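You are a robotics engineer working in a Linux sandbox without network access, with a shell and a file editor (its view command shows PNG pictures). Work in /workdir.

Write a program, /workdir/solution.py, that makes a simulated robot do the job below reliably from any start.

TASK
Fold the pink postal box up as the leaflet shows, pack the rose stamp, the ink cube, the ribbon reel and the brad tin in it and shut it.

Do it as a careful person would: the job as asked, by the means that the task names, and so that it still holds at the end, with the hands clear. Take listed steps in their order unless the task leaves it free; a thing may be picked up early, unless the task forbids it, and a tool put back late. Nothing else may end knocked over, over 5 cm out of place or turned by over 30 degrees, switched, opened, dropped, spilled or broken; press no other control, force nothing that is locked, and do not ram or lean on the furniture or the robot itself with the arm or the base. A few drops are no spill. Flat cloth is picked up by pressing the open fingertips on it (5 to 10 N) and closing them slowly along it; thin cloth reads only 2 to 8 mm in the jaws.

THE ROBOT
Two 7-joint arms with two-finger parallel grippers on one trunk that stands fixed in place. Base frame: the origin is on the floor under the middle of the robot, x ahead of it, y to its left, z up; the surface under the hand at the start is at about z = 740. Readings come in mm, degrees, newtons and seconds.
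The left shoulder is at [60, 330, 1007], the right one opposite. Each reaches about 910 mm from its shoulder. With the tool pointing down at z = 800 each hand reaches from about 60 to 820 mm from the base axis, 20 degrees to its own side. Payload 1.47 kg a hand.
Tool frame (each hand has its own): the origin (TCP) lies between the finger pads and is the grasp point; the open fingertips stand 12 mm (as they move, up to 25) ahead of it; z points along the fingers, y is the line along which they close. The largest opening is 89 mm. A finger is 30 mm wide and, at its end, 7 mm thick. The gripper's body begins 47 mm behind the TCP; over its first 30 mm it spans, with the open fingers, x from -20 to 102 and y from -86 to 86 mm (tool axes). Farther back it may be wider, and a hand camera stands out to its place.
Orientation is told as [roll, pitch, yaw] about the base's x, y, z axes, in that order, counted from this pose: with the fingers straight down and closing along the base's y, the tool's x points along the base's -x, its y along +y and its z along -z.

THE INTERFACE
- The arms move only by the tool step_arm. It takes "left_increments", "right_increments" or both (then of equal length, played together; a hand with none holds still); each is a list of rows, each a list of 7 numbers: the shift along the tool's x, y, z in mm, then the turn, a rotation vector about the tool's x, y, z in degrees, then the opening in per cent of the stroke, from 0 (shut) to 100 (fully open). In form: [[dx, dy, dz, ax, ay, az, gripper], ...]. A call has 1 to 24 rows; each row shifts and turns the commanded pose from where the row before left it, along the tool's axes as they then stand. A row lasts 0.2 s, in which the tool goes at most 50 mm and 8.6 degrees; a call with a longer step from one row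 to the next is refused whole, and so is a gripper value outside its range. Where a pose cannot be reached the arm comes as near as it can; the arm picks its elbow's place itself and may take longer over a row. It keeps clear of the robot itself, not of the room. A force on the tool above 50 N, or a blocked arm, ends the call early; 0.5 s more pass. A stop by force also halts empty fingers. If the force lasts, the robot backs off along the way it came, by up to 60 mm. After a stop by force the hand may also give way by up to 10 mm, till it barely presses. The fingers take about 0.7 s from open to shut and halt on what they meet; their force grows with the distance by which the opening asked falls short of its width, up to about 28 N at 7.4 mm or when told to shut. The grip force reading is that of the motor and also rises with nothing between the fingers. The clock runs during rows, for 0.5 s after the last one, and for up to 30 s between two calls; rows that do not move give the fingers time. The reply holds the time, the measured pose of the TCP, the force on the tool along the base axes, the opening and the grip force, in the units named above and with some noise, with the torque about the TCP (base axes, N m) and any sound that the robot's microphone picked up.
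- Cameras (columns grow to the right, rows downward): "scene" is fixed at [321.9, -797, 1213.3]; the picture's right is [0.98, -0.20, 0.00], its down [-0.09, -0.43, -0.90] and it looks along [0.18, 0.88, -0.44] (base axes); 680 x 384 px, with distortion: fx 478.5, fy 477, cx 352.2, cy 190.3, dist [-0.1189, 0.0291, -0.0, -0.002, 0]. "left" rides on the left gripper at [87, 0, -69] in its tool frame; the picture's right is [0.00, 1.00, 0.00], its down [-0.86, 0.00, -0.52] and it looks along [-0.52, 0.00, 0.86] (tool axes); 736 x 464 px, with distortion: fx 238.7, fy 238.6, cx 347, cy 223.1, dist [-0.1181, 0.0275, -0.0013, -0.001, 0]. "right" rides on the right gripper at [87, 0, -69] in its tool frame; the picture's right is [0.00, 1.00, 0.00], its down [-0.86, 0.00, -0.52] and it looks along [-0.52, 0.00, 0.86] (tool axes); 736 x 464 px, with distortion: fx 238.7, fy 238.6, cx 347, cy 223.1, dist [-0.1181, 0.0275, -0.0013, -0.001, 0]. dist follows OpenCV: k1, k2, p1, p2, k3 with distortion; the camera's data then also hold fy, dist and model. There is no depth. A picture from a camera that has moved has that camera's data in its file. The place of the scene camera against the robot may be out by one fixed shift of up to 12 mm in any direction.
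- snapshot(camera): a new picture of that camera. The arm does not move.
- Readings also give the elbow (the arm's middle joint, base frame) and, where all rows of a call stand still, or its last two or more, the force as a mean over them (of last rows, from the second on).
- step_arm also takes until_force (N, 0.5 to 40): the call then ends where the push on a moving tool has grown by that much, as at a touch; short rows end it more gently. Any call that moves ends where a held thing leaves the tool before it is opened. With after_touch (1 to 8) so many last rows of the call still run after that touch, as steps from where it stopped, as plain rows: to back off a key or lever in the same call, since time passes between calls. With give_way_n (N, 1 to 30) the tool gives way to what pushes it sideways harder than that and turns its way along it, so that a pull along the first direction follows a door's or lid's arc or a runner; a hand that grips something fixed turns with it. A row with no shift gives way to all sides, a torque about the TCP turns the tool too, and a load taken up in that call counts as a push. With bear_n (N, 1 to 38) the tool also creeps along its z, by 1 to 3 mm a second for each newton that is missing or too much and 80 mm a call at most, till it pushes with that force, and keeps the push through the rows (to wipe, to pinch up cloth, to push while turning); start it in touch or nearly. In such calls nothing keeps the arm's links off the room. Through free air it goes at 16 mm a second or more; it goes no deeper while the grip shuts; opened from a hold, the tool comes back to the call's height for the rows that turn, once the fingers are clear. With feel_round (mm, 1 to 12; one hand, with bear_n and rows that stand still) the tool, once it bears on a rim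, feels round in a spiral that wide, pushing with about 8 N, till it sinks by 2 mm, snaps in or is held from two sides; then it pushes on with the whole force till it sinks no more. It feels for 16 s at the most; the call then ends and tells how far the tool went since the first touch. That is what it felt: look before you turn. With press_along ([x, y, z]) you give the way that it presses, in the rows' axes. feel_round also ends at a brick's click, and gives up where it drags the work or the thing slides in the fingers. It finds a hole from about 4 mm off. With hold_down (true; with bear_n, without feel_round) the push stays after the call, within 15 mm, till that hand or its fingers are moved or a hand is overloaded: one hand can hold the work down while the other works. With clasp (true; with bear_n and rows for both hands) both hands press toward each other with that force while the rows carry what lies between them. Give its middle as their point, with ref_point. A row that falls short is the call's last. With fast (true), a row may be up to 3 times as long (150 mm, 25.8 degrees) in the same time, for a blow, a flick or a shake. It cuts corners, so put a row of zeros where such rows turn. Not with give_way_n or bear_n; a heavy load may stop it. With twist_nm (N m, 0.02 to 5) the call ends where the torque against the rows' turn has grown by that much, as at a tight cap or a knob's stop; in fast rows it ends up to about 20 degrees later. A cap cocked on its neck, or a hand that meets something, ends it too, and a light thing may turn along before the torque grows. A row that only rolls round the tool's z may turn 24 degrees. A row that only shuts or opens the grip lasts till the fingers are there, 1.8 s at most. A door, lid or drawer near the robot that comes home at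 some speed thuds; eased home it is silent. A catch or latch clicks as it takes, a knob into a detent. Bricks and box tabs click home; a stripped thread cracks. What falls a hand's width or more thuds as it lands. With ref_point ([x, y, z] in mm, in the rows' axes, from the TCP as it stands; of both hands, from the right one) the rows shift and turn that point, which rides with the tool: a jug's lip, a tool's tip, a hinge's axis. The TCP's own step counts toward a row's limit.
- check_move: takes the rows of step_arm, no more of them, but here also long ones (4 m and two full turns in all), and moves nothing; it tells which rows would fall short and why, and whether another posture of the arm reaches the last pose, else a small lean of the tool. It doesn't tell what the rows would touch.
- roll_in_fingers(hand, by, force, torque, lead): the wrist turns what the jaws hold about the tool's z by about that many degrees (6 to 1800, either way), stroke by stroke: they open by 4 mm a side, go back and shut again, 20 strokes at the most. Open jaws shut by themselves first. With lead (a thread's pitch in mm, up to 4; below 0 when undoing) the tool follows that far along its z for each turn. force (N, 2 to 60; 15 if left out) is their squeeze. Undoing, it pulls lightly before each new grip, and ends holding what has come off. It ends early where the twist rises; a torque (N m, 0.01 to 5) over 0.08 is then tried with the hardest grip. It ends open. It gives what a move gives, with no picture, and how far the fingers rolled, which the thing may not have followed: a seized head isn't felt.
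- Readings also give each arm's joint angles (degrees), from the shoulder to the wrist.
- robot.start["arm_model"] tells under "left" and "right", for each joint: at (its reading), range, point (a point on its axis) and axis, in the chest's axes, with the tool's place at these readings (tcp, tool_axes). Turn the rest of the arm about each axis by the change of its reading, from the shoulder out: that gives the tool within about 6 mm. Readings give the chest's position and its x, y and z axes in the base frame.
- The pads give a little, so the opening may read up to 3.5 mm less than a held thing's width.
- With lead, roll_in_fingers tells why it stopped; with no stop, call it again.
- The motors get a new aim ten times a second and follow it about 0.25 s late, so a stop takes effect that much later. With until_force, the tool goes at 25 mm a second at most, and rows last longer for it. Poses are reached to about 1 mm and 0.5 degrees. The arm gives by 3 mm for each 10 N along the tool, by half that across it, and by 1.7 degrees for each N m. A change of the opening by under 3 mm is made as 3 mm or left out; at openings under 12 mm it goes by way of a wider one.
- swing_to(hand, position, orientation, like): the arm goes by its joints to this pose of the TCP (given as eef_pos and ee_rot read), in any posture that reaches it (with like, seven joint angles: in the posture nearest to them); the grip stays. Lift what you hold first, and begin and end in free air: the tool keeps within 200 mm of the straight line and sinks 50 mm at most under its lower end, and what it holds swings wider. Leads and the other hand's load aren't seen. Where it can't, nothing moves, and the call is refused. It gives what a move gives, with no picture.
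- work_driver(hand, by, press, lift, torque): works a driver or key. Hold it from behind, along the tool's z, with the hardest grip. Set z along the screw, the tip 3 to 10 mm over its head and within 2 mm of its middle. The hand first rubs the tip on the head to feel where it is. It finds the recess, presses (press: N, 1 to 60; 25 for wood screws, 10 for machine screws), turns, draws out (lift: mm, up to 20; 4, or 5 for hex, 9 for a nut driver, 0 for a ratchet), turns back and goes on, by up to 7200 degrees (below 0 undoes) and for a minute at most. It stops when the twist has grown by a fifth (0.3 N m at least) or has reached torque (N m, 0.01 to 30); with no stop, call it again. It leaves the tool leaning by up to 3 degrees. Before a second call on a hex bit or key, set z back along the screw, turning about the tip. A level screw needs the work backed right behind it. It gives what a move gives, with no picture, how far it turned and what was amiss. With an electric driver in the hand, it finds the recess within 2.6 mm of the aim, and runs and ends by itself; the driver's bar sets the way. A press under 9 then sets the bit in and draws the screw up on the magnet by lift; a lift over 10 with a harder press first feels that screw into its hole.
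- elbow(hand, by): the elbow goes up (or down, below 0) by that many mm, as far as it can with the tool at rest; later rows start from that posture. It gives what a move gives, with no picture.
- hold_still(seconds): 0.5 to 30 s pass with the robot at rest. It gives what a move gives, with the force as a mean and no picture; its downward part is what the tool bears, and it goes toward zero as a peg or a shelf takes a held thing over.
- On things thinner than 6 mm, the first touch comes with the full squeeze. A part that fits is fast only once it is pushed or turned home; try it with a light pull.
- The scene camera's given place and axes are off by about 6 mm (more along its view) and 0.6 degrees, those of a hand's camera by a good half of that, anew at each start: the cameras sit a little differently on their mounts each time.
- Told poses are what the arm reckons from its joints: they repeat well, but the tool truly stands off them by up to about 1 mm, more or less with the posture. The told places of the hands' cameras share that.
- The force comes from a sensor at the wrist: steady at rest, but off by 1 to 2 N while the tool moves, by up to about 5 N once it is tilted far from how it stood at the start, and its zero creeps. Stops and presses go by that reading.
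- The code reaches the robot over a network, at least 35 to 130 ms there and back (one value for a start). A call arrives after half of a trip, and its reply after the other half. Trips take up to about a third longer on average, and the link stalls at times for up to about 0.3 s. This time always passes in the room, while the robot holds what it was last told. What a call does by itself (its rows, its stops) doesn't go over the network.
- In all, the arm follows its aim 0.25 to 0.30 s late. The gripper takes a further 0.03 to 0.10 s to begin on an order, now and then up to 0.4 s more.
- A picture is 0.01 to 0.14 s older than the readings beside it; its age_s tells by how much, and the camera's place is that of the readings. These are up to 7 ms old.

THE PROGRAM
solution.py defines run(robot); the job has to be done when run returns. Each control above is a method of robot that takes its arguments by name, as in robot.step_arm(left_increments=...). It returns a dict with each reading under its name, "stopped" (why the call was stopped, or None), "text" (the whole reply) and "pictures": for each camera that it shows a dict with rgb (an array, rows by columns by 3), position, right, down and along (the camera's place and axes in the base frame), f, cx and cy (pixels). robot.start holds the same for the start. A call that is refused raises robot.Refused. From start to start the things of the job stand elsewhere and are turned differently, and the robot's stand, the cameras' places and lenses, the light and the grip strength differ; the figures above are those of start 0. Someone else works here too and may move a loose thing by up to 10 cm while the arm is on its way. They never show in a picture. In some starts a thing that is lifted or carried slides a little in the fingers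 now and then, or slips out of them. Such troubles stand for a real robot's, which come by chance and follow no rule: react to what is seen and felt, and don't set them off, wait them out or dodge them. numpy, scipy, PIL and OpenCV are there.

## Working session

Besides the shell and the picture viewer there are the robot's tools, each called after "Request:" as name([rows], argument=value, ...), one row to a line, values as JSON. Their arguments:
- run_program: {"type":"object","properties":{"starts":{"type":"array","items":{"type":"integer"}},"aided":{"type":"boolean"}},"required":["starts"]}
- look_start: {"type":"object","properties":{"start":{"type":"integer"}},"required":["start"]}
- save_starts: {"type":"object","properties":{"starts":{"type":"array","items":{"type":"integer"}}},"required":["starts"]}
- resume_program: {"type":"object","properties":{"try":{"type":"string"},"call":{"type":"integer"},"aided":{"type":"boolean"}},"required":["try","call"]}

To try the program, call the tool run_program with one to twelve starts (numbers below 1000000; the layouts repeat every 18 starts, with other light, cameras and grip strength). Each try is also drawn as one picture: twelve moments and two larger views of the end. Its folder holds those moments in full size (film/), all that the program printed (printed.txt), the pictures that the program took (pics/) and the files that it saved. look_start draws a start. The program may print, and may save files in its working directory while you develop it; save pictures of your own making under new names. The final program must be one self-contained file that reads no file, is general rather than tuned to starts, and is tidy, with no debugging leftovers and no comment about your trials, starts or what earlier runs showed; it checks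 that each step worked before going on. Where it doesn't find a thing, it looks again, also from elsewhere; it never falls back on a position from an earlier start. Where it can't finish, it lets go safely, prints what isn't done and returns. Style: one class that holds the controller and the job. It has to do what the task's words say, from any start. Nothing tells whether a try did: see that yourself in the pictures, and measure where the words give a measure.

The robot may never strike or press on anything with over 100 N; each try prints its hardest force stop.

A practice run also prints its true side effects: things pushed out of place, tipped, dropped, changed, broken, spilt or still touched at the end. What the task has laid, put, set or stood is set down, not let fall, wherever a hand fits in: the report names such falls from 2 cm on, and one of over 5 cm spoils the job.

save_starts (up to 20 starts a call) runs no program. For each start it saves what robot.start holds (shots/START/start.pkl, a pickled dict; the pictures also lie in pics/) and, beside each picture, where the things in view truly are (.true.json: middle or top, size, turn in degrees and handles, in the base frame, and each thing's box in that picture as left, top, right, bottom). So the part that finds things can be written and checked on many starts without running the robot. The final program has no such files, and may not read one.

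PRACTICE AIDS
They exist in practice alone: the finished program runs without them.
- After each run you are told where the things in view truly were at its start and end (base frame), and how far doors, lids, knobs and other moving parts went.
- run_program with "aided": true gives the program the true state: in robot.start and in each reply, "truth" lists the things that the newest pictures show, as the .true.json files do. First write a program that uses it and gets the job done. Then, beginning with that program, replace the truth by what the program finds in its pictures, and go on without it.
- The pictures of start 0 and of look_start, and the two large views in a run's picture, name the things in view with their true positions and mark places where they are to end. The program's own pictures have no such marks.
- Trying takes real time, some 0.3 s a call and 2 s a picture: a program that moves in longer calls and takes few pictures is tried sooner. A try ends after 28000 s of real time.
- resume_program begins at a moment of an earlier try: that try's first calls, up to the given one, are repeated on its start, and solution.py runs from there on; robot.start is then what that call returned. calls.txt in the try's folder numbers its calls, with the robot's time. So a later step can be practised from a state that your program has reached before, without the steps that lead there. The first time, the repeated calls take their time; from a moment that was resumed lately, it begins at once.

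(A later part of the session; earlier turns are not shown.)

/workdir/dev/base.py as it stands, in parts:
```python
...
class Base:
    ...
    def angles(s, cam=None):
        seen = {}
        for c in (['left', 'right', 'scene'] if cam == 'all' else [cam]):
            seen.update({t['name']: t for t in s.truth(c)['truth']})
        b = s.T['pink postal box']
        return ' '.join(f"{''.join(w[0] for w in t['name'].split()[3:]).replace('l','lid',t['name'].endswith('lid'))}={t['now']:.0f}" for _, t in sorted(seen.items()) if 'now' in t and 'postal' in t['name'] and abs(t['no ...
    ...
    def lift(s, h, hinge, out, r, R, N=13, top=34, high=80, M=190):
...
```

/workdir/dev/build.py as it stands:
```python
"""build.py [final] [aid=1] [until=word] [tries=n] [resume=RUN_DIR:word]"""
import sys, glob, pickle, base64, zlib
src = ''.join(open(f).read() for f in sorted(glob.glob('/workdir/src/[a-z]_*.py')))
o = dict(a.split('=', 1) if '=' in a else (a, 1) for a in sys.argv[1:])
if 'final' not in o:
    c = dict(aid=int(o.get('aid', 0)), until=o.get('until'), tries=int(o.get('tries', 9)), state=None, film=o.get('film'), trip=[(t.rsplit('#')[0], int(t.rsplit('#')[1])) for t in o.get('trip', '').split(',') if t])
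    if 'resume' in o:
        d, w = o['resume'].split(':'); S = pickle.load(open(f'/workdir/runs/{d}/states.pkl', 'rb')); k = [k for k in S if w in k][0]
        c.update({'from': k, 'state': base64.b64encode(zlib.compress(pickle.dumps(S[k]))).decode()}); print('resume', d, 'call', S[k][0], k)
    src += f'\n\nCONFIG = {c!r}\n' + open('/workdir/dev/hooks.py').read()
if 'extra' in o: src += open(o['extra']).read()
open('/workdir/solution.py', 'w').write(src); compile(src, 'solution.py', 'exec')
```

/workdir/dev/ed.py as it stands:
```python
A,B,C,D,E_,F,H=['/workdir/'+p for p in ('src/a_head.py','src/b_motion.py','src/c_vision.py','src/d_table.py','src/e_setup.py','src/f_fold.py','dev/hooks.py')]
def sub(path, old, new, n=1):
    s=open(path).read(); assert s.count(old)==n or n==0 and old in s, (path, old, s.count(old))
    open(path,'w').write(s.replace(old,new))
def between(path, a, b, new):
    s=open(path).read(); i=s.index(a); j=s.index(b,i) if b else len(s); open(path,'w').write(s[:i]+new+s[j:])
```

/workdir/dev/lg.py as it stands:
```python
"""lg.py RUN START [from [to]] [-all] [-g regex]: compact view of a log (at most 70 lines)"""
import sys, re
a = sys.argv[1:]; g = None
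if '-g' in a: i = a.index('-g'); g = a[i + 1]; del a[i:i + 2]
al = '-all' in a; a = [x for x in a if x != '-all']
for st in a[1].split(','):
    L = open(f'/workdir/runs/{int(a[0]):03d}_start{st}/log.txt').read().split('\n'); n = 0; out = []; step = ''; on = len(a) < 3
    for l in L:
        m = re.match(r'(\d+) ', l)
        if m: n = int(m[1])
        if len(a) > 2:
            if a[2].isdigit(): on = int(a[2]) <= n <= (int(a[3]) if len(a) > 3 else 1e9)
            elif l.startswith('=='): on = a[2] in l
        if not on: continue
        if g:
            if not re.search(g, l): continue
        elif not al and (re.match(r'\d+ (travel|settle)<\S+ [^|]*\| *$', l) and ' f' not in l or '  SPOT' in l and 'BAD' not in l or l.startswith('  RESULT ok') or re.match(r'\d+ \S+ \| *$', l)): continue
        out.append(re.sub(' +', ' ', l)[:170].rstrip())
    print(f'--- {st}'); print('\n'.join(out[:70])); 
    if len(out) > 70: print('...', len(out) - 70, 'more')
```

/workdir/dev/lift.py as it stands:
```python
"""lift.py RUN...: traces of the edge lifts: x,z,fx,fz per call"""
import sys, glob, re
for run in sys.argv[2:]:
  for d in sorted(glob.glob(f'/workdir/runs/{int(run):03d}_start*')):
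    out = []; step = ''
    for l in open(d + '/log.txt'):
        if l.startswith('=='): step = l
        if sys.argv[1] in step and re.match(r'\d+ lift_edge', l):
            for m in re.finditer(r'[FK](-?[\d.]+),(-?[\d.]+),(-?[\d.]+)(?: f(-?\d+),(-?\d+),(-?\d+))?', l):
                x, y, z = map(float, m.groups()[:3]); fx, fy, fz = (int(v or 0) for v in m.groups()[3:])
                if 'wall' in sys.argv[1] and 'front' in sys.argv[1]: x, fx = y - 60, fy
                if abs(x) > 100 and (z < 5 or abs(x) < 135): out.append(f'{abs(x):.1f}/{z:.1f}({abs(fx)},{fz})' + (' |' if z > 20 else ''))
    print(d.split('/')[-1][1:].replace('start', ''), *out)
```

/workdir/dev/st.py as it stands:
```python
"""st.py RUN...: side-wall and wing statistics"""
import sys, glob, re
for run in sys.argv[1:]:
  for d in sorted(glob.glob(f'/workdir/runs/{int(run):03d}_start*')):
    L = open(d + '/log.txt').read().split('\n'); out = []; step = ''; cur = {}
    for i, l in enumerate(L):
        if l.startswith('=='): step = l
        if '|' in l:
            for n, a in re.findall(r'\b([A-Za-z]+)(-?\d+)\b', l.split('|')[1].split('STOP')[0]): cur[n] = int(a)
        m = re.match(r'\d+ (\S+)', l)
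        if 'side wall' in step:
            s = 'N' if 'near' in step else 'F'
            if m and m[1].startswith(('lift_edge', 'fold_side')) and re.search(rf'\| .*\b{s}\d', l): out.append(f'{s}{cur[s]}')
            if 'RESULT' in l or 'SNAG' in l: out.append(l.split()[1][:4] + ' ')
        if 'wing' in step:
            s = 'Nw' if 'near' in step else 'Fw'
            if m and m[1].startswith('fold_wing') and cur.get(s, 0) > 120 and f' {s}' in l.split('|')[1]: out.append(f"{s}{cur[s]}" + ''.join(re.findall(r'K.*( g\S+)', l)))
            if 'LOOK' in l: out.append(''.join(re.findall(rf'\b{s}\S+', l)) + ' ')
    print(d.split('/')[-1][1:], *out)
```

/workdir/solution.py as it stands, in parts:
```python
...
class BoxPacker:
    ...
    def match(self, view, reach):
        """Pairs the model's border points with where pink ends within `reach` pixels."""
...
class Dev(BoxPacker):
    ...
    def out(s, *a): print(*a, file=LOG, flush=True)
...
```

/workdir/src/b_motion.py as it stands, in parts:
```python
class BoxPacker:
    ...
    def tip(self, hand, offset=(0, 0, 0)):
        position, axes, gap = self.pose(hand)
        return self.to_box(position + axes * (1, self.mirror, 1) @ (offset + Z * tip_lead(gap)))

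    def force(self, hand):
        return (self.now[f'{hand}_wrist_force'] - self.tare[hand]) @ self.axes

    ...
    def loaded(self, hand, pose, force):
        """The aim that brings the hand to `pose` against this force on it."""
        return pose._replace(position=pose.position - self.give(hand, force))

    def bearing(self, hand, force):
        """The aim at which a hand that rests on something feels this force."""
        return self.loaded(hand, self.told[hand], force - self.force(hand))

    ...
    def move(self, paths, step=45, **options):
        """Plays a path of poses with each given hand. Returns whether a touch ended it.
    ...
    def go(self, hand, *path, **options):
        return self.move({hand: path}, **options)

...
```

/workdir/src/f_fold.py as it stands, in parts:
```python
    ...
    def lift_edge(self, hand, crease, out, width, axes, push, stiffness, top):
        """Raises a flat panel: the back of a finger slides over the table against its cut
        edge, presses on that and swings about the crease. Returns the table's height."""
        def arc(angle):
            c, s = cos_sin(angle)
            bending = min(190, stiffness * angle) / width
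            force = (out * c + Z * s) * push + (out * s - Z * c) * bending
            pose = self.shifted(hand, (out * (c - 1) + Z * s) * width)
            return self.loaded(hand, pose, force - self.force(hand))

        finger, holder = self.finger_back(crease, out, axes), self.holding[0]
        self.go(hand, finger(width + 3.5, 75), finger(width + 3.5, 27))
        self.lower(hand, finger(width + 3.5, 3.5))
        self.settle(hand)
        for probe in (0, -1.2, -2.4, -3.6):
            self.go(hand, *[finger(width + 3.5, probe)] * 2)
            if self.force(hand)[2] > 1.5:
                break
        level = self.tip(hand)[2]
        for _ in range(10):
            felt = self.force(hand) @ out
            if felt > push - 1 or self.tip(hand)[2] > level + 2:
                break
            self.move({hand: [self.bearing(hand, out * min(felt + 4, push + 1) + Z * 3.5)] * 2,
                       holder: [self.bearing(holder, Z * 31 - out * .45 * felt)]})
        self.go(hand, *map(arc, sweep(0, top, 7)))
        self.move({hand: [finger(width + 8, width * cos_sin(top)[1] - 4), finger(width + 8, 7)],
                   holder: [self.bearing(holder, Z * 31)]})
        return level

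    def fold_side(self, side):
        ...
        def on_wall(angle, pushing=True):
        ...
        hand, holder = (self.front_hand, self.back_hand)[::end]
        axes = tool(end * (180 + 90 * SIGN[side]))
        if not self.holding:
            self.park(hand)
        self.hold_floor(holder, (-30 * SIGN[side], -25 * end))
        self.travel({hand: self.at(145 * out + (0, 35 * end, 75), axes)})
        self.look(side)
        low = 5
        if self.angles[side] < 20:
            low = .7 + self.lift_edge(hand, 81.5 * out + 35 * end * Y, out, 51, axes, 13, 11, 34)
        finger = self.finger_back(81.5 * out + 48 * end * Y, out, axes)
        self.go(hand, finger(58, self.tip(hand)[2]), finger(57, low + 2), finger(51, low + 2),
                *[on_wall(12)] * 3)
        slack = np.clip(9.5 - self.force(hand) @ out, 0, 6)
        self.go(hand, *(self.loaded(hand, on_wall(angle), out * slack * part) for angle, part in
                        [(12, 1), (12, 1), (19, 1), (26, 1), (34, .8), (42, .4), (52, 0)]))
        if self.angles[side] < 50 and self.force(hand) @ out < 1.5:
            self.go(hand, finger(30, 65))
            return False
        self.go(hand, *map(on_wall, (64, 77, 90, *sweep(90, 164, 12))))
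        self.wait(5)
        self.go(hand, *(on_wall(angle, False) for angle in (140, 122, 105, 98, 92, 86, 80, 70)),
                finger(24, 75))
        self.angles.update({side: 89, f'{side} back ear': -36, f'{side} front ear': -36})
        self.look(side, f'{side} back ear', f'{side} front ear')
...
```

```bash
cd /workdir
cd dev && python3 - <<'E'
from ed import *
sub(F, """                *[on_wall(12)] * 3)
        slack = np.clip(9.5 - self.force(hand) @ out, 0, 6)
        self.go(hand, *(self.loaded(hand, on_wall(angle), out * slack * part) for angle, part in
                        [(12, 1), (12, 1), (19, 1), (26, 1), (34, .8), (42, .4), (52, 0)]))
""", """                *map(on_wall, (12, 19, 26, 34, 42, 52)))
""")
sub(F, "out, 51, axes, 13, 11, 34)", "out, 51, axes, 13, 11, 48)")
sub(F, """        for _ in range(10):
            felt = self.force(hand) @ out
            if felt > push - 1 or self.tip(hand)[2] > level + 2:
                break
            self.move({hand: [self.bearing(hand, out * min(felt + 4, push + 1) + Z * 3.5)] * 2,
""", """        for _ in range(14):
            felt, height = self.force(hand) @ out, self.tip(hand)[2] - level
            if felt > push - 1 or height > 2:
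                break
            seated = felt > 3.5 or height < .25 or self.force(hand)[2] > 2.5
            aim = min(felt + 4, push + 1) * seated
            self.move({hand: [self.bearing(hand, out * aim + Z * 3.5)] * 2,
""")
E
cd .. && python3 dev/build.py aid=0 tries=5 "until=far back ear"
```

```text
(no output)
```

Request:
run_program(starts=[7,37,45,47], aided=true)

```text
start 7: the program ran to its end; ended at 162 s after 105 calls; force stops 0; side effects: kit box is still touched; picture: runs/070_start7/film.png
truly, at the start (base frame, mm): pink postal box middle [455.0, -61.0, 741.0], turned 173.0 degrees; rose stamp middle [624.0, 265.0, 750.0], turned -88.0 degrees; pink postal box inside top [455.0, -63.0, 743.0], turned 173.0 degrees; ink cube middle [641.0, -43.0, 750.0], turned 121.0 degrees; ribbon reel middle [600.0, -285.0, 750.0], turned -162.0 degrees; brad tin middle [622.0, -149.0, 750.0], turned 172.0 degrees; pink postal box inner wall middle [477.0, 102.0, 741.0], turned to -0.0 degrees (shut 90.0, open 0.0); pink postal box wall top middle [473.0, 74.0, 741.0], turned to -0.0 degrees (shut 90.0, open 0.0); pink postal box front wall middle [469.0, 45.0, 741.0], turned to -0.0 degrees (shut 90.0, open 0.0); pink postal box left lid wing middle [523.0, -285.0, 741.0], turned to 0.0 degrees (shut 90.0, open 0.0); pink postal box right front ear middle [363.0, 59.0, 741.0], turned to -0.0 degrees (shut 90.0, open 0.0); pink postal box left back ear middle [547.0, -181.0, 741.0], turned to 0.0 degrees (shut 90.0, open 0.0); pink postal box left front ear middle [575.0, 31.0, 741.0], turned to -0.0 degrees (shut 90.0, open 0.0); pink postal box lid middle [428.0, -269.0, 741.0], turned to 0.0 degrees (shut 90.0, open 0.0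); pink postal box back wall middle [441.0, -168.0, 741.0], turned to -0.0 degrees (shut 90.0, open 0.0); pink postal box right side middle [349.0, -47.0, 741.0], turned to -0.0 degrees (shut 90.0, open 0.0)
truly, at the end (base frame, mm): pink postal box middle [423.0, -1.0, 741.0], turned -177.0 degrees; rose stamp middle [624.0, 265.0, 750.0], turned -88.0 degrees; pink postal box inside top [423.0, -2.0, 743.0], turned -177.0 degrees; ink cube middle [641.0, -43.0, 750.0], turned 121.0 degrees; ribbon reel middle [600.0, -285.0, 750.0], turned -162.0 degrees; brad tin middle [622.0, -149.0, 750.0], turned 172.0 degrees; pink postal box right side middle [342.0, -5.0, 767.0], turned to 90.0 degrees (shut 90.0, open 0.0); pink postal box front wall middle [417.0, 107.0, 742.0], turned to 0.1 degrees (shut 90.0, open 0.0); pink postal box left back ear middle [528.0, -95.0, 768.0], turned to -39.5 degrees (shut 90.0, open 0.0); pink postal box left side middle [504.0, 4.0, 767.0], turned to 91.8 degrees (shut 90.0, open 0.0); pink postal box right front ear middle [318.0, 94.0, 767.0], turned to -39.8 degrees (shut 90.0, open 0.0); pink postal box wall top middle [416.0, 135.0, 742.0], turned to -0.0 degrees (shut 90.0, open 0.0); pink postal box inner wall middle [414.0, 164.0, 742.0], turned to -0.0 degrees (shut 90.0, open 0.0); pink postal box left front ear middle [517.0, 106.0, 768.0], turned to -39.5 degrees (shut 90.0, open 0.0); pink postal box back wall middle [429.0, -108.0, 742.0], turned to 0.2 degrees (shut 90.0, open 0.0); pink postal box right back ear middle [329.0, -106.0, 767.0], turned to -39.8 degrees (shut 90.0, open 0.0)
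truly, parts that move: pink postal box inner wall turns from 90 (shut) to 0 (open) degrees: -0 at the start, -0 to -0 on the way, -0 at the end; pink postal box wall top turns from 90 (shut) to 0 (open) degrees: -0 at the start, -0 to -0 on the way, -0 at the end; pink postal box front wall turns from 90 (shut) to 0 (open) degrees: -0 at the start, -0 to 0.1 on the way, 0.1 at the end; pink postal box left lid wing turns from 90 (shut) to 0 (open) degrees: 0 at the start, 0 to 0 on the way, 0 at the end; pink postal box right front ear turns from 90 (shut) to 0 (open) degrees: -0 at the start, -73.8 to -0 on the way, -39.8 at the end; pink postal box left back ear turns from 90 (shut) to 0 (open) degrees: 0 at the start, -74.3 to 0.1 on the way, -39.5 at the end; pink postal box left front ear turns from 90 (shut) to 0 (open) degrees: -0 at the start, -74.3 to -0 on the way, -39.5 at the end; pink postal box lid turns from 90 (shut) to 0 (open) degrees: 0 at the start, 0 to 0 on the way, 0 at the end
end 105 calls 162 s N90 Nbe-40 Nfe-40 F92 Fbe-40 Ffe-40

start 37: the program ran to its end; ended at 140 s after 94 calls; force stops 0; side effects: kit box is still touched; picture: runs/070_start37/film.png
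truly, at the start (base frame, mm): pink postal box middle [442.0, 17.0, 741.0], turned -179.0 degrees; rose stamp middle [641.0, 231.0, 750.0], turned -138.0 degrees; pink postal box inside top [442.0, 15.0, 743.0], turned -179.0 degrees; ink cube middle [660.0, 6.0, 750.0], turned 48.0 degrees; ribbon reel middle [619.0, -164.0, 750.0], turned 63.0 degrees; brad tin middle [712.0, -252.0, 750.0], turned -145.0 degrees; pink postal box lid flap middle [449.0, -289.0, 741.0], turned to 0.0 degrees (shut 90.0, open 0.0); pink postal box left lid wing middle [544.0, -193.0, 741.0], turned to 0.0 degrees (shut 90.0, open 0.0); pink postal box inner wall middle [438.0, 182.0, 741.0], turned to -0.0 degrees (shut 90.0, open 0.0); pink postal box wall top middle [439.0, 153.0, 741.0], turned to -0.0 degrees (shut 90.0, open 0.0); pink postal box front wall middle [440.0, 124.0, 741.0], turned to -0.0 degrees (shut 90.0, open 0.0); pink postal box lid middle [447.0, -192.0, 741.0], turned to 0.0 degrees (shut 90.0, open 0.0); pink postal box right front ear middle [333.0, 122.0, 741.0], turned to -0.0 degrees (shut 90.0, open 0.0); pink postal box left front ear middle [547.0, 127.0, 741.0], turned to -0.0 degrees (shut 90.0, open 0.0); pink postal box left back ear middle [552.0, -87.0, 741.0], turned to 0.0 degrees (shut 90.0, open 0.0); feed table middle [454.0, 430.0, 765.0], turned -90.0 degrees
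truly, at the end (base frame, mm): pink postal box middle [441.0, 17.0, 741.0], turned -179.0 degrees; rose stamp middle [641.0, 231.0, 750.0], turned -138.0 degrees; pink postal box inside top [441.0, 16.0, 743.0], turned -179.0 degrees; ink cube middle [660.0, 6.0, 750.0], turned 48.0 degrees; ribbon reel middle [619.0, -164.0, 750.0], turned 63.0 degrees; pink postal box right side middle [361.0, 15.0, 767.0], turned to 91.6 degrees (shut 90.0, open 0.0); pink postal box front wall middle [439.0, 125.0, 742.0], turned to 0.0 degrees (shut 90.0, open 0.0); pink postal box left back ear middle [543.0, -80.0, 768.0], turned to -39.9 degrees (shut 90.0, open 0.0); pink postal box right front ear middle [340.0, 116.0, 768.0], turned to -38.8 degrees (shut 90.0, open 0.0); pink postal box left side middle [522.0, 19.0, 767.0], turned to 91.8 degrees (shut 90.0, open 0.0); pink postal box wall top middle [438.0, 153.0, 742.0], turned to -0.0 degrees (shut 90.0, open 0.0); pink postal box inner wall middle [437.0, 182.0, 742.0], turned to -0.0 degrees (shut 90.0, open 0.0); pink postal box left front ear middle [538.0, 121.0, 768.0], turned to -39.9 degrees (shut 90.0, open 0.0); pink postal box back wall middle [444.0, -90.0, 742.0], turned to 0.2 degrees (shut 90.0, open 0.0); pink postal box right back ear middle [345.0, -86.0, 767.0], turned to -38.8 degrees (shut 90.0, open 0.0); pink postal box left lid wing middle [544.0, -193.0, 742.0], turned to 0.0 degrees (shut 90.0, open 0.0)
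truly, parts that move: pink postal box lid flap turns from 90 (shut) to 0 (open) degrees: 0 at the start, 0 to 0 on the way, 0 at the end; pink postal box left lid wing turns from 90 (shut) to 0 (open) degrees: 0 at the start, 0 to 0 on the way, 0 at the end; pink postal box inner wall turns from 90 (shut) to 0 (open) degrees: -0 at the start, -0 to -0 on the way, -0 at the end; pink postal box wall top turns from 90 (shut) to 0 (open) degrees: -0 at the start, -0 to -0 on the way, -0 at the end; pink postal box front wall turns from 90 (shut) to 0 (open) degrees: -0 at the start, -0 to -0 on the way, 0 at the end; pink postal box lid turns from 90 (shut) to 0 (open) degrees: 0 at the start, 0 to 0 on the way, -0 at the end; pink postal box right front ear turns from 90 (shut) to 0 (open) degrees: -0 at the start, -72.7 to -0 on the way, -38.8 at the end; pink postal box left front ear turns from 90 (shut) to 0 (open) degrees: -0 at the start, -74.9 to -0 on the way, -39.9 at the end
end 94 calls 140 s N92 Nbe-39 Nfe-39 F92 Fbe-40 Ffe-40

start 45: the program ran to its end; ended at 188 s after 123 calls; force stops 0; side effects: kit box is still touched; picture: runs/070_start45/film.png
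truly, at the start (base frame, mm): pink postal box middle [536.0, -225.0, 741.0], turned 162.0 degrees; rose stamp middle [497.0, 16.0, 750.0], turned -9.0 degrees; pink postal box inside top [535.0, -227.0, 743.0], turned 162.0 degrees; ink cube middle [700.0, 32.0, 750.0], turned 23.0 degrees; ribbon reel middle [712.0, -56.0, 750.0], turned 144.0 degrees; brad tin middle [767.0, -320.0, 750.0], turned 82.0 degrees; pink postal box right back ear middle [401.0, -295.0, 741.0], turned to 0.0 degrees (shut 90.0, open 0.0); pink postal box right lid wing middle [379.0, -398.0, 741.0], turned to 0.0 degrees (shut 90.0, open 0.0); pink postal box back wall middle [503.0, -328.0, 741.0], turned to -0.0 degrees (shut 90.0, open 0.0); pink postal box lid middle [472.0, -425.0, 741.0], turned to -0.0 degrees (shut 90.0, open 0.0); pink postal box right side middle [433.0, -193.0, 741.0], turned to -0.0 degrees (shut 90.0, open 0.0); pink postal box lid flap middle [442.0, -518.0, 741.0], turned to -0.0 degrees (shut 90.0, open 0.0); pink postal box right front ear middle [466.0, -90.0, 741.0], turned to -0.0 degrees (shut 90.0, open 0.0); pink postal box left lid wing middle [563.0, -457.0, 741.0], turned to 0.0 degrees (shut 90.0, open 0.0); pink postal box left back ear middle [605.0, -360.0, 741.0], turned to 0.0 degrees (shut 90.0, open 0.0); pink postal box inner wall middle [586.0, -69.0, 741.0], turned to -0.0 degrees (shut 90.0, open 0.0)
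truly, at the end (base frame, mm): pink postal box middle [444.0, 1.0, 741.0], turned 179.0 degrees; rose stamp middle [601.0, 196.0, 750.0], turned -2.0 degrees; pink postal box inside top [444.0, -1.0, 743.0], turned 179.0 degrees; ink cube middle [700.0, 32.0, 750.0], turned 23.0 degrees; ribbon reel middle [712.0, -56.0, 750.0], turned 144.0 degrees; pink postal box right side middle [362.0, 2.0, 767.0], turned to 89.9 degrees (shut 90.0, open 0.0); pink postal box front wall middle [445.0, 108.0, 742.0], turned to 0.1 degrees (shut 90.0, open 0.0); pink postal box left back ear middle [542.0, -100.0, 768.0], turned to -40.0 degrees (shut 90.0, open 0.0); pink postal box left side middle [525.0, 0.0, 767.0], turned to 91.9 degrees (shut 90.0, open 0.0); pink postal box right front ear middle [346.0, 103.0, 767.0], turned to -37.3 degrees (shut 90.0, open 0.0); pink postal box wall top middle [446.0, 137.0, 742.0], turned to 0.0 degrees (shut 90.0, open 0.0); pink postal box inner wall middle [446.0, 165.0, 742.0], turned to -0.0 degrees (shut 90.0, open 0.0); pink postal box left front ear middle [545.0, 100.0, 768.0], turned to -40.0 degrees (shut 90.0, open 0.0); pink postal box back wall middle [443.0, -106.0, 742.0], turned to 0.2 degrees (shut 90.0, open 0.0); pink postal box right back ear middle [344.0, -99.0, 767.0], turned to -37.3 degrees (shut 90.0, open 0.0); pink postal box left lid wing middle [538.0, -213.0, 742.0], turned to 0.0 degrees (shut 90.0, open 0.0)
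truly, parts that move: pink postal box right back ear turns from 90 (shut) to 0 (open) degrees: 0 at the start, -70.1 to 0 on the way, -37.3 at the end; pink postal box right lid wing turns from 90 (shut) to 0 (open) degrees: 0 at the start, 0 to 0 on the way, 0 at the end; pink postal box back wall turns from 90 (shut) to 0 (open) degrees: -0 at the start, -0.1 to 0.2 on the way, 0.2 at the end; pink postal box lid turns from 90 (shut) to 0 (open) degrees: -0 at the start, -0 to 0.1 on the way, 0.1 at the end; pink postal box right side turns from 90 (shut) to 0 (open) degrees: -0 at the start, -0 to 158.3 on the way, 89.9 at the end; pink postal box lid flap turns from 90 (shut) to 0 (open) degrees: -0 at the start, -0 to -0 on the way, 0 at the end; pink postal box right front ear turns from 90 (shut) to 0 (open) degrees: -0 at the start, -70.1 to -0 on the way, -37.3 at the end; pink postal box left lid wing turns from 90 (shut) to 0 (open) degrees: 0 at the start, 0 to 0 on the way, 0 at the end
end 123 calls 188 s N90 Nbe-37 Nfe-37 F92 Fbe-40 Ffe-40

start 47: the program ran to its end; ended at 232 s after 140 calls; force stops 0; side effects: kit box is still touched; picture: runs/070_start47/film.png
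truly, at the start (base frame, mm): pink postal box middle [495.0, 111.0, 741.0], turned 161.0 degrees; rose stamp middle [694.0, 225.0, 750.0], turned 69.0 degrees; pink postal box inside top [495.0, 110.0, 743.0], turned 161.0 degrees; ink cube middle [672.0, 132.0, 750.0], turned -109.0 degrees; ribbon reel middle [656.0, -81.0, 750.0], turned -6.0 degrees; brad tin middle [582.0, -296.0, 750.0], turned -64.0 degrees; pink postal box right front ear middle [430.0, 248.0, 741.0], turned to -0.0 degrees (shut 90.0, open 0.0); pink postal box right side middle [394.0, 147.0, 741.0], turned to -0.0 degrees (shut 90.0, open 0.0); pink postal box lid flap middle [394.0, -178.0, 741.0], turned to 0.0 degrees (shut 90.0, open 0.0); pink postal box lid middle [426.0, -86.0, 741.0], turned to 0.0 degrees (shut 90.0, open 0.0); pink postal box right lid wing middle [334.0, -58.0, 741.0], turned to 0.0 degrees (shut 90.0, open 0.0); pink postal box front wall middle [531.0, 213.0, 741.0], turned to -0.0 degrees (shut 90.0, open 0.0); pink postal box wall top middle [540.0, 240.0, 741.0], turned to -0.0 degrees (shut 90.0, open 0.0); pink postal box inner wall middle [549.0, 267.0, 741.0], turned to -0.0 degrees (shut 90.0, open 0.0); pink postal box left lid wing middle [517.0, -121.0, 741.0], turned to 0.0 degrees (shut 90.0, open 0.0); pink postal box right back ear middle [359.0, 46.0, 741.0], turned to 0.0 degrees (shut 90.0, open 0.0)
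truly, at the end (base frame, mm): pink postal box middle [424.0, 0.0, 741.0], turned 180.0 degrees; pink postal box inside top [424.0, -2.0, 743.0], turned 180.0 degrees; ink cube middle [637.0, -153.0, 750.0], turned -110.0 degrees; ribbon reel middle [656.0, -81.0, 750.0], turned -6.0 degrees; brad tin middle [582.0, -296.0, 750.0], turned -64.0 degrees; pink postal box right side middle [343.0, 1.0, 767.0], turned to 89.8 degrees (shut 90.0, open 0.0); pink postal box front wall middle [425.0, 107.0, 742.0], turned to 0.1 degrees (shut 90.0, open 0.0); pink postal box left back ear middle [522.0, -101.0, 768.0], turned to -40.0 degrees (shut 90.0, open 0.0); pink postal box left side middle [505.0, -1.0, 767.0], turned to 92.0 degrees (shut 90.0, open 0.0); pink postal box right front ear middle [325.0, 102.0, 767.0], turned to -37.8 degrees (shut 90.0, open 0.0); pink postal box wall top middle [425.0, 136.0, 742.0], turned to -0.0 degrees (shut 90.0, open 0.0); pink postal box inner wall middle [425.0, 165.0, 742.0], turned to -0.0 degrees (shut 90.0, open 0.0); pink postal box left front ear middle [524.0, 100.0, 768.0], turned to -40.0 degrees (shut 90.0, open 0.0); pink postal box back wall middle [423.0, -107.0, 742.0], turned to 0.2 degrees (shut 90.0, open 0.0); pink postal box right back ear middle [324.0, -100.0, 767.0], turned to -37.8 degrees (shut 90.0, open 0.0); pink postal box left lid wing middle [519.0, -213.0, 742.0], turned to 0.0 degrees (shut 90.0, open 0.0)
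truly, parts that move: pink postal box right front ear turns from 90 (shut) to 0 (open) degrees: -0 at the start, -70.8 to -0 on the way, -37.8 at the end; pink postal box right side turns from 90 (shut) to 0 (open) degrees: -0 at the start, -0 to 158.5 on the way, 89.8 at the end; pink postal box lid flap turns from 90 (shut) to 0 (open) degrees: 0 at the start, 0 to 0 on the way, 0 at the end; pink postal box lid turns from 90 (shut) to 0 (open) degrees: 0 at the start, -0.3 to 0 on the way, -0 at the end; pink postal box right lid wing turns from 90 (shut) to 0 (open) degrees: 0 at the start, 0 to 0 on the way, 0 at the end; pink postal box front wall turns from 90 (shut) to 0 (open) degrees: -0 at the start, -0 to 0.1 on the way, 0.1 at the end; pink postal box wall top turns from 90 (shut) to 0 (open) degrees: -0 at the start, -0 to -0 on the way, -0 at the end; pink postal box inner wall turns from 90 (shut) to 0 (open) degrees: -0 at the start, -0 to -0 on the way, -0 at the end
end 140 calls 231 s N90 Nbe-38 Nfe-38 F92 Fbe-40 Ffe-40
```

```bash
cd /workdir && python3 dev/st.py 70; python3 dev/lift.py "side" 70 | sed 's/| /|\n   /g' | cut -c1-220;  python3 dev/lg.py 70 7,37,45,47 -g "fold_side:110[4-9]" | cut -c1-130
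```

```text
70_start37 N48 N19 N58 N148 N92 ok  F46 F18 F60 F146 F92 ok 
70_start45 N48 N19 N58 N148 N91 ok  F47 F19 F60 F146 F92 ok 
70_start47 N49 N20 N60 N148 N92 ok  F46 F19 F60 F146 F92 ok 
70_start7 N48 N19 N59 N148 N92 ok  F47 F20 F60 F146 F92 ok 
70_37 143.1/0.0(0,0) 143.1/0.0(0,5) 142.2/0.2(2,3) 139.6/0.0(2,3) 138.6/0.1(3,1) 138.3/0.1(6,2) 137.8/0.2(9,3) 137.3/0.0(14,5) 120.2/37.1(9,4) |
   143.1/0.0(0,0) 143.1/0.0(1,2) 142.8/0.0(3,4) 141.1/0.0(3,5) 139.2/-0.1(3,5) 138.7/0.0(5,5) 138.5/0.0(6,5) 138.1/0.0(9,5) 137.5/-0.2(12,4) 120.3/35.9(11,6) |
70_45 142.7/-0.4(0,0) 143.0/-0.4(1,3) 141.6/-0.3(2,2) 138.9/-0.1(0,0) 139.2/-0.3(0,4) 138.4/-0.3(2,3) 138.1/-0.5(4,1) 137.8/-0.5(7,2) 137.6/-0.4(9,4) 137.2/-0.4(12,3) 119.7/37.0(11,6) |
   143.2/-0.3(0,0) 143.3/-0.5(1,3) 142.8/-0.5(2,4) 141.3/-0.5(4,6) 139.6/-0.5(4,6) 138.6/-0.4(7,4) 138.3/-0.4(10,4) 137.9/-0.2(12,4) 120.4/36.2(12,6) |
70_47 143.6/-0.4(2,4) 140.8/0.9(0,0) 142.1/0.1(0,0) 141.9/-0.1(1,3) 140.3/-0.1(0,0) 140.2/-0.1(1,3) 139.2/-0.4(2,1) 138.8/-0.5(6,4) 138.7/-0.1(9,2) 138.3/-0.1(12,5) 119.5/37.9(10,5) |
   142.8/-0.1(0,0) 143.3/-0.1(1,2) 142.2/-0.3(3,4) 139.7/-0.3(3,5) 138.2/-0.3(7,5) 137.7/-0.3(10,4) 137.4/-0.3(12,4) 120.0/36.1(11,6) |
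70_7 142.0/0.3(0,2) 141.4/-0.1(0,0) 140.1/0.0(1,3) 139.0/0.0(3,4) 138.6/0.1(6,1) 138.4/0.2(8,2) 138.0/0.2(11,3) 138.0/0.1(13,4) 120.3/37.1(9,5) |
   143.9/0.2(0,0) 143.9/0.1(0,2) 143.2/0.2(2,5) 140.6/0.0(3,6) 138.4/0.1(3,5) 138.1/0.1(6,5) 137.8/0.1(9,4) 137.6/0.1(10,5) 137.0/0.1(13,4) 119.1/36.7(12,6) |
--- 7
47 fold_side:1107 K-120.7,-47.7,30.9 f-4,-1,-1 | N59
100 fold_side:1107 K119.7,-48.0,30.4 f4,-0,-1 | F60
--- 37
47 fold_side:1107 K-120.8,-47.8,30.3 f-4,-0,-2 | N58 @444,17,2,0
89 fold_side:1107 K119.8,-48.6,30.7 f4,0,-1 | F60
--- 45
50 fold_side:1107 K-120.8,-48.1,31.7 f-4,-1,-2 | N58
118 fold_side:1107 K119.8,-48.1,29.8 f4,-1,-0 | F60
--- 47
49 fold_side:1107 F-119.7,47.3,31.9 f-3,1,-2 | N60 @497,111,-20,0
135 fold_side:1107 K119.6,-47.7,30.3 f4,-0,-0 | F60
```

```bash
cd /workdir
cd dev && python3 - <<'E'
from ed import *
sub(F, "        if self.angles[side] < 20:\n", "        if self.angles[side] < 15:\n")
E
cd .. && python3 dev/build.py aid=0 tries=5 "resume=068_start38:far wing"
```

```text
resume 068_start38 call 220 fold the far wing
```

Request:
resume_program(try="068_start38", call=220, aided=true)

```text
start 38: the program ran to its end; ended at 664 s after 174 calls; force stops 0; side effects: none; picture: runs/071_start38/film.png
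truly, at the start (base frame, mm): pink postal box middle [513.0, 88.0, 741.0], turned 131.0 degrees; rose stamp middle [665.0, -80.0, 750.0], turned -15.0 degrees; pink postal box inside top [511.0, 87.0, 743.0], turned 131.0 degrees; ink cube middle [741.0, -27.0, 750.0], turned 69.0 degrees; ribbon reel middle [673.0, -290.0, 750.0], turned 68.0 degrees; brad tin middle [750.0, -93.0, 750.0], turned -173.0 degrees; pink postal box right side middle [442.0, 169.0, 741.0], turned to 0.0 degrees (shut 90.0, open 0.0); pink postal box right back ear middle [362.0, 99.0, 741.0], turned to 0.0 degrees (shut 90.0, open 0.0); pink postal box back wall middle [432.0, 18.0, 741.0], turned to -0.0 degrees (shut 90.0, open 0.0); pink postal box left lid wing middle [416.0, -124.0, 741.0], turned to 0.0 degrees (shut 90.0, open 0.0); pink postal box right front ear middle [523.0, 240.0, 741.0], turned to -0.0 degrees (shut 90.0, open 0.0); pink postal box front wall middle [593.0, 159.0, 741.0], turned to -0.0 degrees (shut 90.0, open 0.0); pink postal box wall top middle [615.0, 178.0, 741.0], turned to 0.0 degrees (shut 90.0, open 0.0); pink postal box left side middle [583.0, 8.0, 741.0], turned to -0.0 degrees (shut 90.0, open 0.0); pink postal box right lid wing middle [289.0, 22.0, 741.0], turned to 0.0 degrees (shut 90.0, open 0.0); pink postal box left back ear middle [502.0, -62.0, 741.0], turned to 0.0 degrees (shut 90.0, open 0.0)
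truly, at the end (base frame, mm): pink postal box middle [434.0, 17.0, 741.0], turned 177.0 degrees; pink postal box wall top middle [438.0, 96.0, 793.0], turned to 88.5 degrees (shut 90.0, open 0.0); pink postal box front wall middle [438.0, 99.0, 767.0], turned to 89.4 degrees (shut 90.0, open 0.0); pink postal box inner wall middle [438.0, 92.0, 768.0], turned to 90.7 degrees (shut 90.0, open 0.0); pink postal box back wall middle [430.0, -65.0, 767.0], turned to 87.6 degrees (shut 90.0, open 0.0); pink postal box lid flap middle [437.0, 87.0, 768.0], turned to 86.1 degrees (shut 90.0, open 0.0); pink postal box lid middle [434.0, 10.0, 791.0], turned to 93.6 degrees (shut 90.0, open 0.0); pink postal box left lid wing middle [511.0, 9.0, 771.0], turned to 89.6 degrees (shut 90.0, open 0.0); pink postal box left side middle [515.0, 14.0, 767.0], turned to 91.3 degrees (shut 90.0, open 0.0); pink postal box right side middle [353.0, 21.0, 767.0], turned to 90.9 degrees (shut 90.0, open 0.0); feed table middle [554.0, 430.0, 765.0], turned -90.0 degrees; crank middle [449.0, 465.0, 750.0], turned 0.0 degrees; bridge plate middle [654.0, 460.0, 755.0], turned -90.0 degrees; feed table middle [554.0, 560.0, 765.0], turned -90.0 degrees
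truly, parts that move: pink postal box right side turns from 90 (shut) to 0 (open) degrees: 0 at the start, 0 to 157.1 on the way, 90.9 at the end; pink postal box right back ear turns from 90 (shut) to 0 (open) degrees: 0 at the start, -65.7 to 158 on the way, 89.5 at the end; pink postal box back wall turns from 90 (shut) to 0 (open) degrees: -0 at the start, -1 to 90.5 on the way, 87.6 at the end; pink postal box left lid wing turns from 90 (shut) to 0 (open) degrees: 0 at the start, 0 to 152.3 on the way, 89.6 at the end; pink postal box right front ear turns from 90 (shut) to 0 (open) degrees: -0 at the start, -65.8 to 157.2 on the way, 89.6 at the end; pink postal box front wall turns from 90 (shut) to 0 (open) degrees: -0 at the start, -0.2 to 90.5 on the way, 89.4 at the end; pink postal box wall top turns from 90 (shut) to 0 (open) degrees: 0 at the start, 0 to 94.1 on the way, 88.5 at the end; pink postal box left side turns from 90 (shut) to 0 (open) degrees: -0 at the start, -0 to 159.8 on the way, 91.3 at the end
fold the far wing [220-250] ['no', 'ok']
The box is folded, packed and shut.
end 394 calls 664 s fw89 wt88 iw91 bw88 lid94 fl86 N91 Nw89 Nbe90 Nfe90 F91 Fw90 Fbe90 Ffe90
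```

```bash
cd /workdir && python3 dev/st.py 71; python3 dev/lg.py 71 38 "far wing" | cut -c1-150
```

```text
71_start38 Fw148 g4.8/19 Fw86  Fw152 g3.2/18 Fw88  Nw153 g3.2/19 Nw90 
--- 38
== fold the far wing call 220
221 hold_front:1029 F-0.7,78.2,21.0 f-0,1,8 g9.6/21 K0.7,-235.7,235.7 | fw90 wt92 iw89 N91 Nbe91 Nfe90 F91 Fbe89 Ffe90 @434,5,-2,0
222 travel<fold_wing:1279 F-1.2,78.7,20.7 f-2,-0,6 g9.6/21 K120.4,-312.2,160.0 f2,-1,-1 g50 |
223 travel<fold_wing:1279 F-1.3,78.7,20.7 f-2,1,8 g9.6/21 |
224 fold_wing:1280 K119.9,-222.8,99.1 g50 |
225 grip<fold_wing:1281 K119.5,-220.4,98.0 g2.8/18 |
226 fold_wing:1283 F-1.5,78.8,20.2 f-0,-1,5 g9.6/21 K37.6,-212.4,114.6 g4.8/19 | lid-4 fl-36 Fw148
228 fold_wing:1285 F-1.4,78.8,20.3 f1,-1,3 g9.6/21 K75.9,-197.5,134.6 g3.2/18 | lid-2 fl-18 Fw90
229 grip<fold_wing:1286 F-1.6,79.0,20.1 f-1,0,7 g9.6/21 K76.1,-198.2,134.8 g36 | Fw87
230 fold_wing:1287 F-1.6,78.9,20.1 f0,-0,2 g9.6/21 K76.3,-293.2,200.3 g36 |
231 park:398 K-43.0,-407.1,266.8 f-2,1,1 | bw34
232 unwind:390 K-43.3,-406.8,265.5 f-2,1,1 |
 UNWIND right [31.2, -37.0, -33.5]
233 travel<look_at_lid:1262 K-0.4,-234.3,234.2 f-2,1,1 |
 LOOK 236 cover 0.93 cpu 1.1 err [-0.1 0.1 0.1] bw35 Fw86 fl-19(-1)
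 RESULT no
237 hold_front:1029 K3.2,-235.5,234.3 | @430,7,-2,1
238 travel<fold_wing:1279 K81.1,-293.8,190.6 f2,-1,-1 g50 |
240 fold_wing:1280 F-1.6,79.4,19.5 f-3,1,11 g9.6/21 K80.2,-202.4,131.5 g50 |
241 grip<fold_wing:1281 F-1.1,79.0,19.5 f0,-1,2 g9.6/21 K79.8,-200.0,130.4 g3.2/18 | Fw85
242 fold_wing:1283 F-1.5,79.1,19.5 f-1,-1,4 g9.6/21 K38.5,-214.9,110.6 g3.2/18 | lid-3 fl-46 Fw152
244 fold_wing:1285 K76.8,-201.0,131.4 f-1,1,-0 g3.2/18 | fl-24 Fw90
245 grip<fold_wing:1286 F-1.3,79.3,19.4 f1,-0,2 g9.6/20 K77.0,-201.7,131.5 g36 |
246 fold_wing:1287 K76.8,-298.9,193.4 g36 |
247 travel<look_at_lid:1262 K0.4,-235.9,234.6 f-1,1,1 |
 LOOK 250 cover 0.92 cpu 0.8 err [-0.4 0.3 0.4] bw35 Fw88 fl-25(-0)
```

```bash
cd /workdir && for d in runs/06[78]_start*; do python3 - $d <<'E'
import sys,re
L=open(sys.argv[1]+'/log.txt').read().split('\n'); step=''; n=0; mx=0; out=[]; cyc=0; seq=[]
for l in L:
    if l.startswith('=='): step=l
    if 'roll the front' in step:
        m=re.match(r'\d+ (\S+)',l)
        if m and m[1]=='roll_front:1204' : cyc+=1
        for f in re.findall(r'f-?\d+,-?\d+,(-?\d+)',l): mx=max(mx,int(f))
        if m: seq.append(m[1])
        if 'click' in l: out.append(f'click@cycle{cyc} {m[1]}')
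    if 'shut' in step and 'LOOK' in l: out.append(re.sub(r'.*\] ','',l).strip())
print(sys.argv[1][5:], 'maxF',mx, ' ; '.join(out))
E
done; grep -n "on_rim(56, 18)" solution.py; python3 dev/lg.py 68 36 "roll the" | cut -c1-150 | tail -32
```

```text
067_start12 maxF 42 click@cycle2 roll_front:1209 ; bw29 ; lid60(+1) fl62(-3) ; bw88(+1) lid92(-1)
067_start13 maxF 42 click@cycle2 roll_front:1209 ; bw32 lid-7(-6) ; lid61(+1) ; bw88(+0) lid88(-5)
067_start14 maxF 37 click@cycle1 press_rim:1168 ; bw33 lid-9(-8) Nw97(+7) ; lid61(+1) Nw97(+7) ; bw87(-1) lid93(+1)
067_start15 maxF 36 click@cycle1 roll_front:1209 ; bw29 lid-5(-4) Nw96(+6) ; lid62(+2) Nw96(+6) ; bw88(+1) lid88(-5)
067_start16 maxF 42 click@cycle1 roll_front:1209 ; bw27 ; lid61(+2) ; bw87(-0) lid93(+1)
067_start4 maxF 42 click@cycle2 press_rim:1168 ; bw31 lid-6(-5) ; lid62(+2) ; bw87(-0) lid94(+0)
067_start7 maxF 42 click@cycle4 roll_front:1209 ; bw29 lid-4(-4) ; lid59(+0) ; bw88(+0) lid88(-5)
067_start8 maxF 41 click@cycle2 roll_front:1209 ; bw29 fl62(-3) ; lid61(+0) ; bw88(+0) lid93(-0)
068_start36 maxF 40 click@cycle2 roll_front:1209 ; bw26 Nw95(+5) ; lid60(+1) Nw95(+5) ; bw88(+0) lid89(-3)
068_start37 maxF 42 click@cycle2 roll_front:1209 ; bw32 lid-6(-5) Nw95(+5) ; lid61(+2) Nw95(+5) ; bw88(+0) lid88(-4)
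068_start38 maxF 36 click@cycle1 press_rim:1168 ; bw29 ; bw44(+1) lid17(-1) Fw84(-0) fl64(-0) Nw91(+1) ; bw44 fl68(+4) ; bw45(+0) lid19(-0) Fw83(-0) fl64(-1) Nw91(+1) ; bw46 ; bw45(-0) lid20(-0) Fw83(-1) fl64(-1) Nw91(+1) ; bw46 ; bw46(+0) lid19(-0) Fw83(-0) fl64(-1) Nw91(+1) ; bw46
068_start39 maxF 42 click@cycle1 roll_front:1209 ; bw31 ; lid60(+1) ; bw88(+1) lid88(-4)
068_start41 maxF 40 click@cycle2 press_rim:1168 ; bw28 ; lid60(+1) ; bw88(+1) lid88(-3)
068_start42 maxF 36 click@cycle1 press_rim:1168 ; bw31 lid-6(-5) Nw94(+4) ; lid61(+0) Nw94(+4) ; bw87(-0) lid89(-4)
068_start45 maxF 38 click@cycle1 roll_front:1209 ; bw27 ; lid61(+2) fl61(-4) ; bw88(+1) lid92(-0)
068_start46 maxF 43 click@cycle5 press_rim:1168 ; bw33 lid-8(-8) Nw97(+7) ; bw86(-5) lid65(+5) fl60(-4) Nw97(+7) ; bw87(-0) lid89(-4)
068_start47 maxF 36 click@cycle1 press_rim:1168 ; bw27 ; lid60(+1) ; bw88(+0) lid88(-5)
068_start53 maxF 42 click@cycle1 roll_front:1209 ; bw27 ; lid64(+1) ; bw88(+0) lid94(-0)
1206:            self.move({helper: [on_rim(56, 18)] * 3, hand: [jaws(68.7, 25, 14)] * 3})
169 roll_front:1184 F30.4,50.7,74.3 f-1,2,2 | wt12 iw59
170 roll_front:1185 F31.2,74.8,75.0 f-0,-0,3 g48 | fw85 iw66
171 roll_front:1193 F31.1,72.0,63.3 f1,-0,3 g51 | fw87 wt14 iw80
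172 roll_front:1193 F30.8,71.1,51.8 f-0,0,3 g44 | fw86 iw98
173 roll_front:1193 F31.1,71.1,40.8 f0,0,3 g29 | iw122
174 roll_front:1193 F30.9,72.6,33.3 f-1,-1,4 g20 | fw90 wt12 iw139
175 roll_front:1196 F30.9,72.7,32.4 f-3,-1,10 g19 K-0.2,-40.0,3.6 f-1,1,32 | wt15
176 withdraw<let_go:1038 K-1.3,-99.7,83.6 | wt18 iw137
177 roll_front:1198 K-58.0,77.2,61.7 | wt20
179 roll_front:1202 F31.5,73.5,31.0 f-3,0,10 g18 K-59.7,76.4,57.8 f-1,-1,6 | wt22 iw136
180 roll_front:1204 F31.5,74.1,29.4 f-1,0,10 g16 K-59.6,76.0,57.2 f-2,-1,17 | wt28 iw133
181 roll_front:1205 F32.1,77.1,26.2 f-0,2,9 g11.6/7 K-59.4,74.8,55.9 f-2,-3,25 | wt49 iw125
182 press_rim:1168 F30.0,78.9,22.7 g10.0/2 K-59.6,72.7,54.6 f-1,-1,2 | wt61 iw117 @423,0,3,1 STOP in row 2 (left hand): the held thing left the tool; 
183 press_rim:1168 F30.0,78.9,22.7 f2,2,0 g10.0/2 K-59.7,72.7,53.1 f-0,-2,32 | wt70 iw110
185 press_rim:1168 F29.9,78.5,22.6 f2,3,2 g10.4/3 K-59.8,72.5,53.0 f0,0,38 | wt71 iw108
186 roll_front:1209 F30.5,78.5,19.9 f-0,4,5 g10.4/3 |
187 press_rim:1168 K-59.8,72.5,53.0 f0,1,40 |
188 roll_front:1209 F30.4,78.3,17.1 f-0,3,5 g10.4/4 |
189 roll_front:1204 F29.1,75.1,23.8 f-0,3,-2 g15 K-59.5,73.2,53.5 f-3,-4,14 | bw-2 @421,-2,2,1 z743
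190 roll_front:1205 F29.6,75.5,24.2 f-2,2,3 g11.2/4 K-59.2,73.5,53.3 f-2,-5,23 | @420,-3,0,1 z743
191 press_rim:1168 F29.5,75.0,24.0 f-1,0,3 g10.8/3 K-59.0,72.2,52.9 f1,-1,33 | bw-0
192 roll_front:1209 F29.7,75.1,23.7 f-1,-0,4 g10.8/3 |
193 press_rim:1168 F29.7,75.2,23.6 f-0,-0,3 g10.8/3 K-59.0,72.2,52.8 f1,1,37 |
194 roll_front:1209 F30.8,75.8,20.4 f1,2,-0 g11.2/4 K-59.1,71.9,53.4 f-1,-2,2 | wt70 STOP in row 2 (left hand): the held thing left the tool; the comm
195 roll_front:1209 K-59.3,71.8,52.6 f0,-1,38 |
196 roll_front:1209 F30.7,75.9,20.1 f0,0,5 g10.8/3 | wt71
197 press_rim:1168 K-59.3,71.8,52.5 f2,1,40 |
198 roll_front:1209 F30.7,76.6,16.1 f2,1,4 g10.4/3 K-59.3,70.6,49.5 f2,1,36 | wt94 iw86 click, click
199 roll_front:1216 F29.7,77.7,19.5 g18 |
201 roll_front:1219 K-57.9,0.8,109.6 | @420,-1,1,1
204 roll_front:1221 F30.0,77.8,89.9 g32 |
 LOOK 206 cover 0.98 cpu 0.4 err [-0.6 -0.2 -0.1] fw90(+1) wt90(-3) iw90(+4)
```

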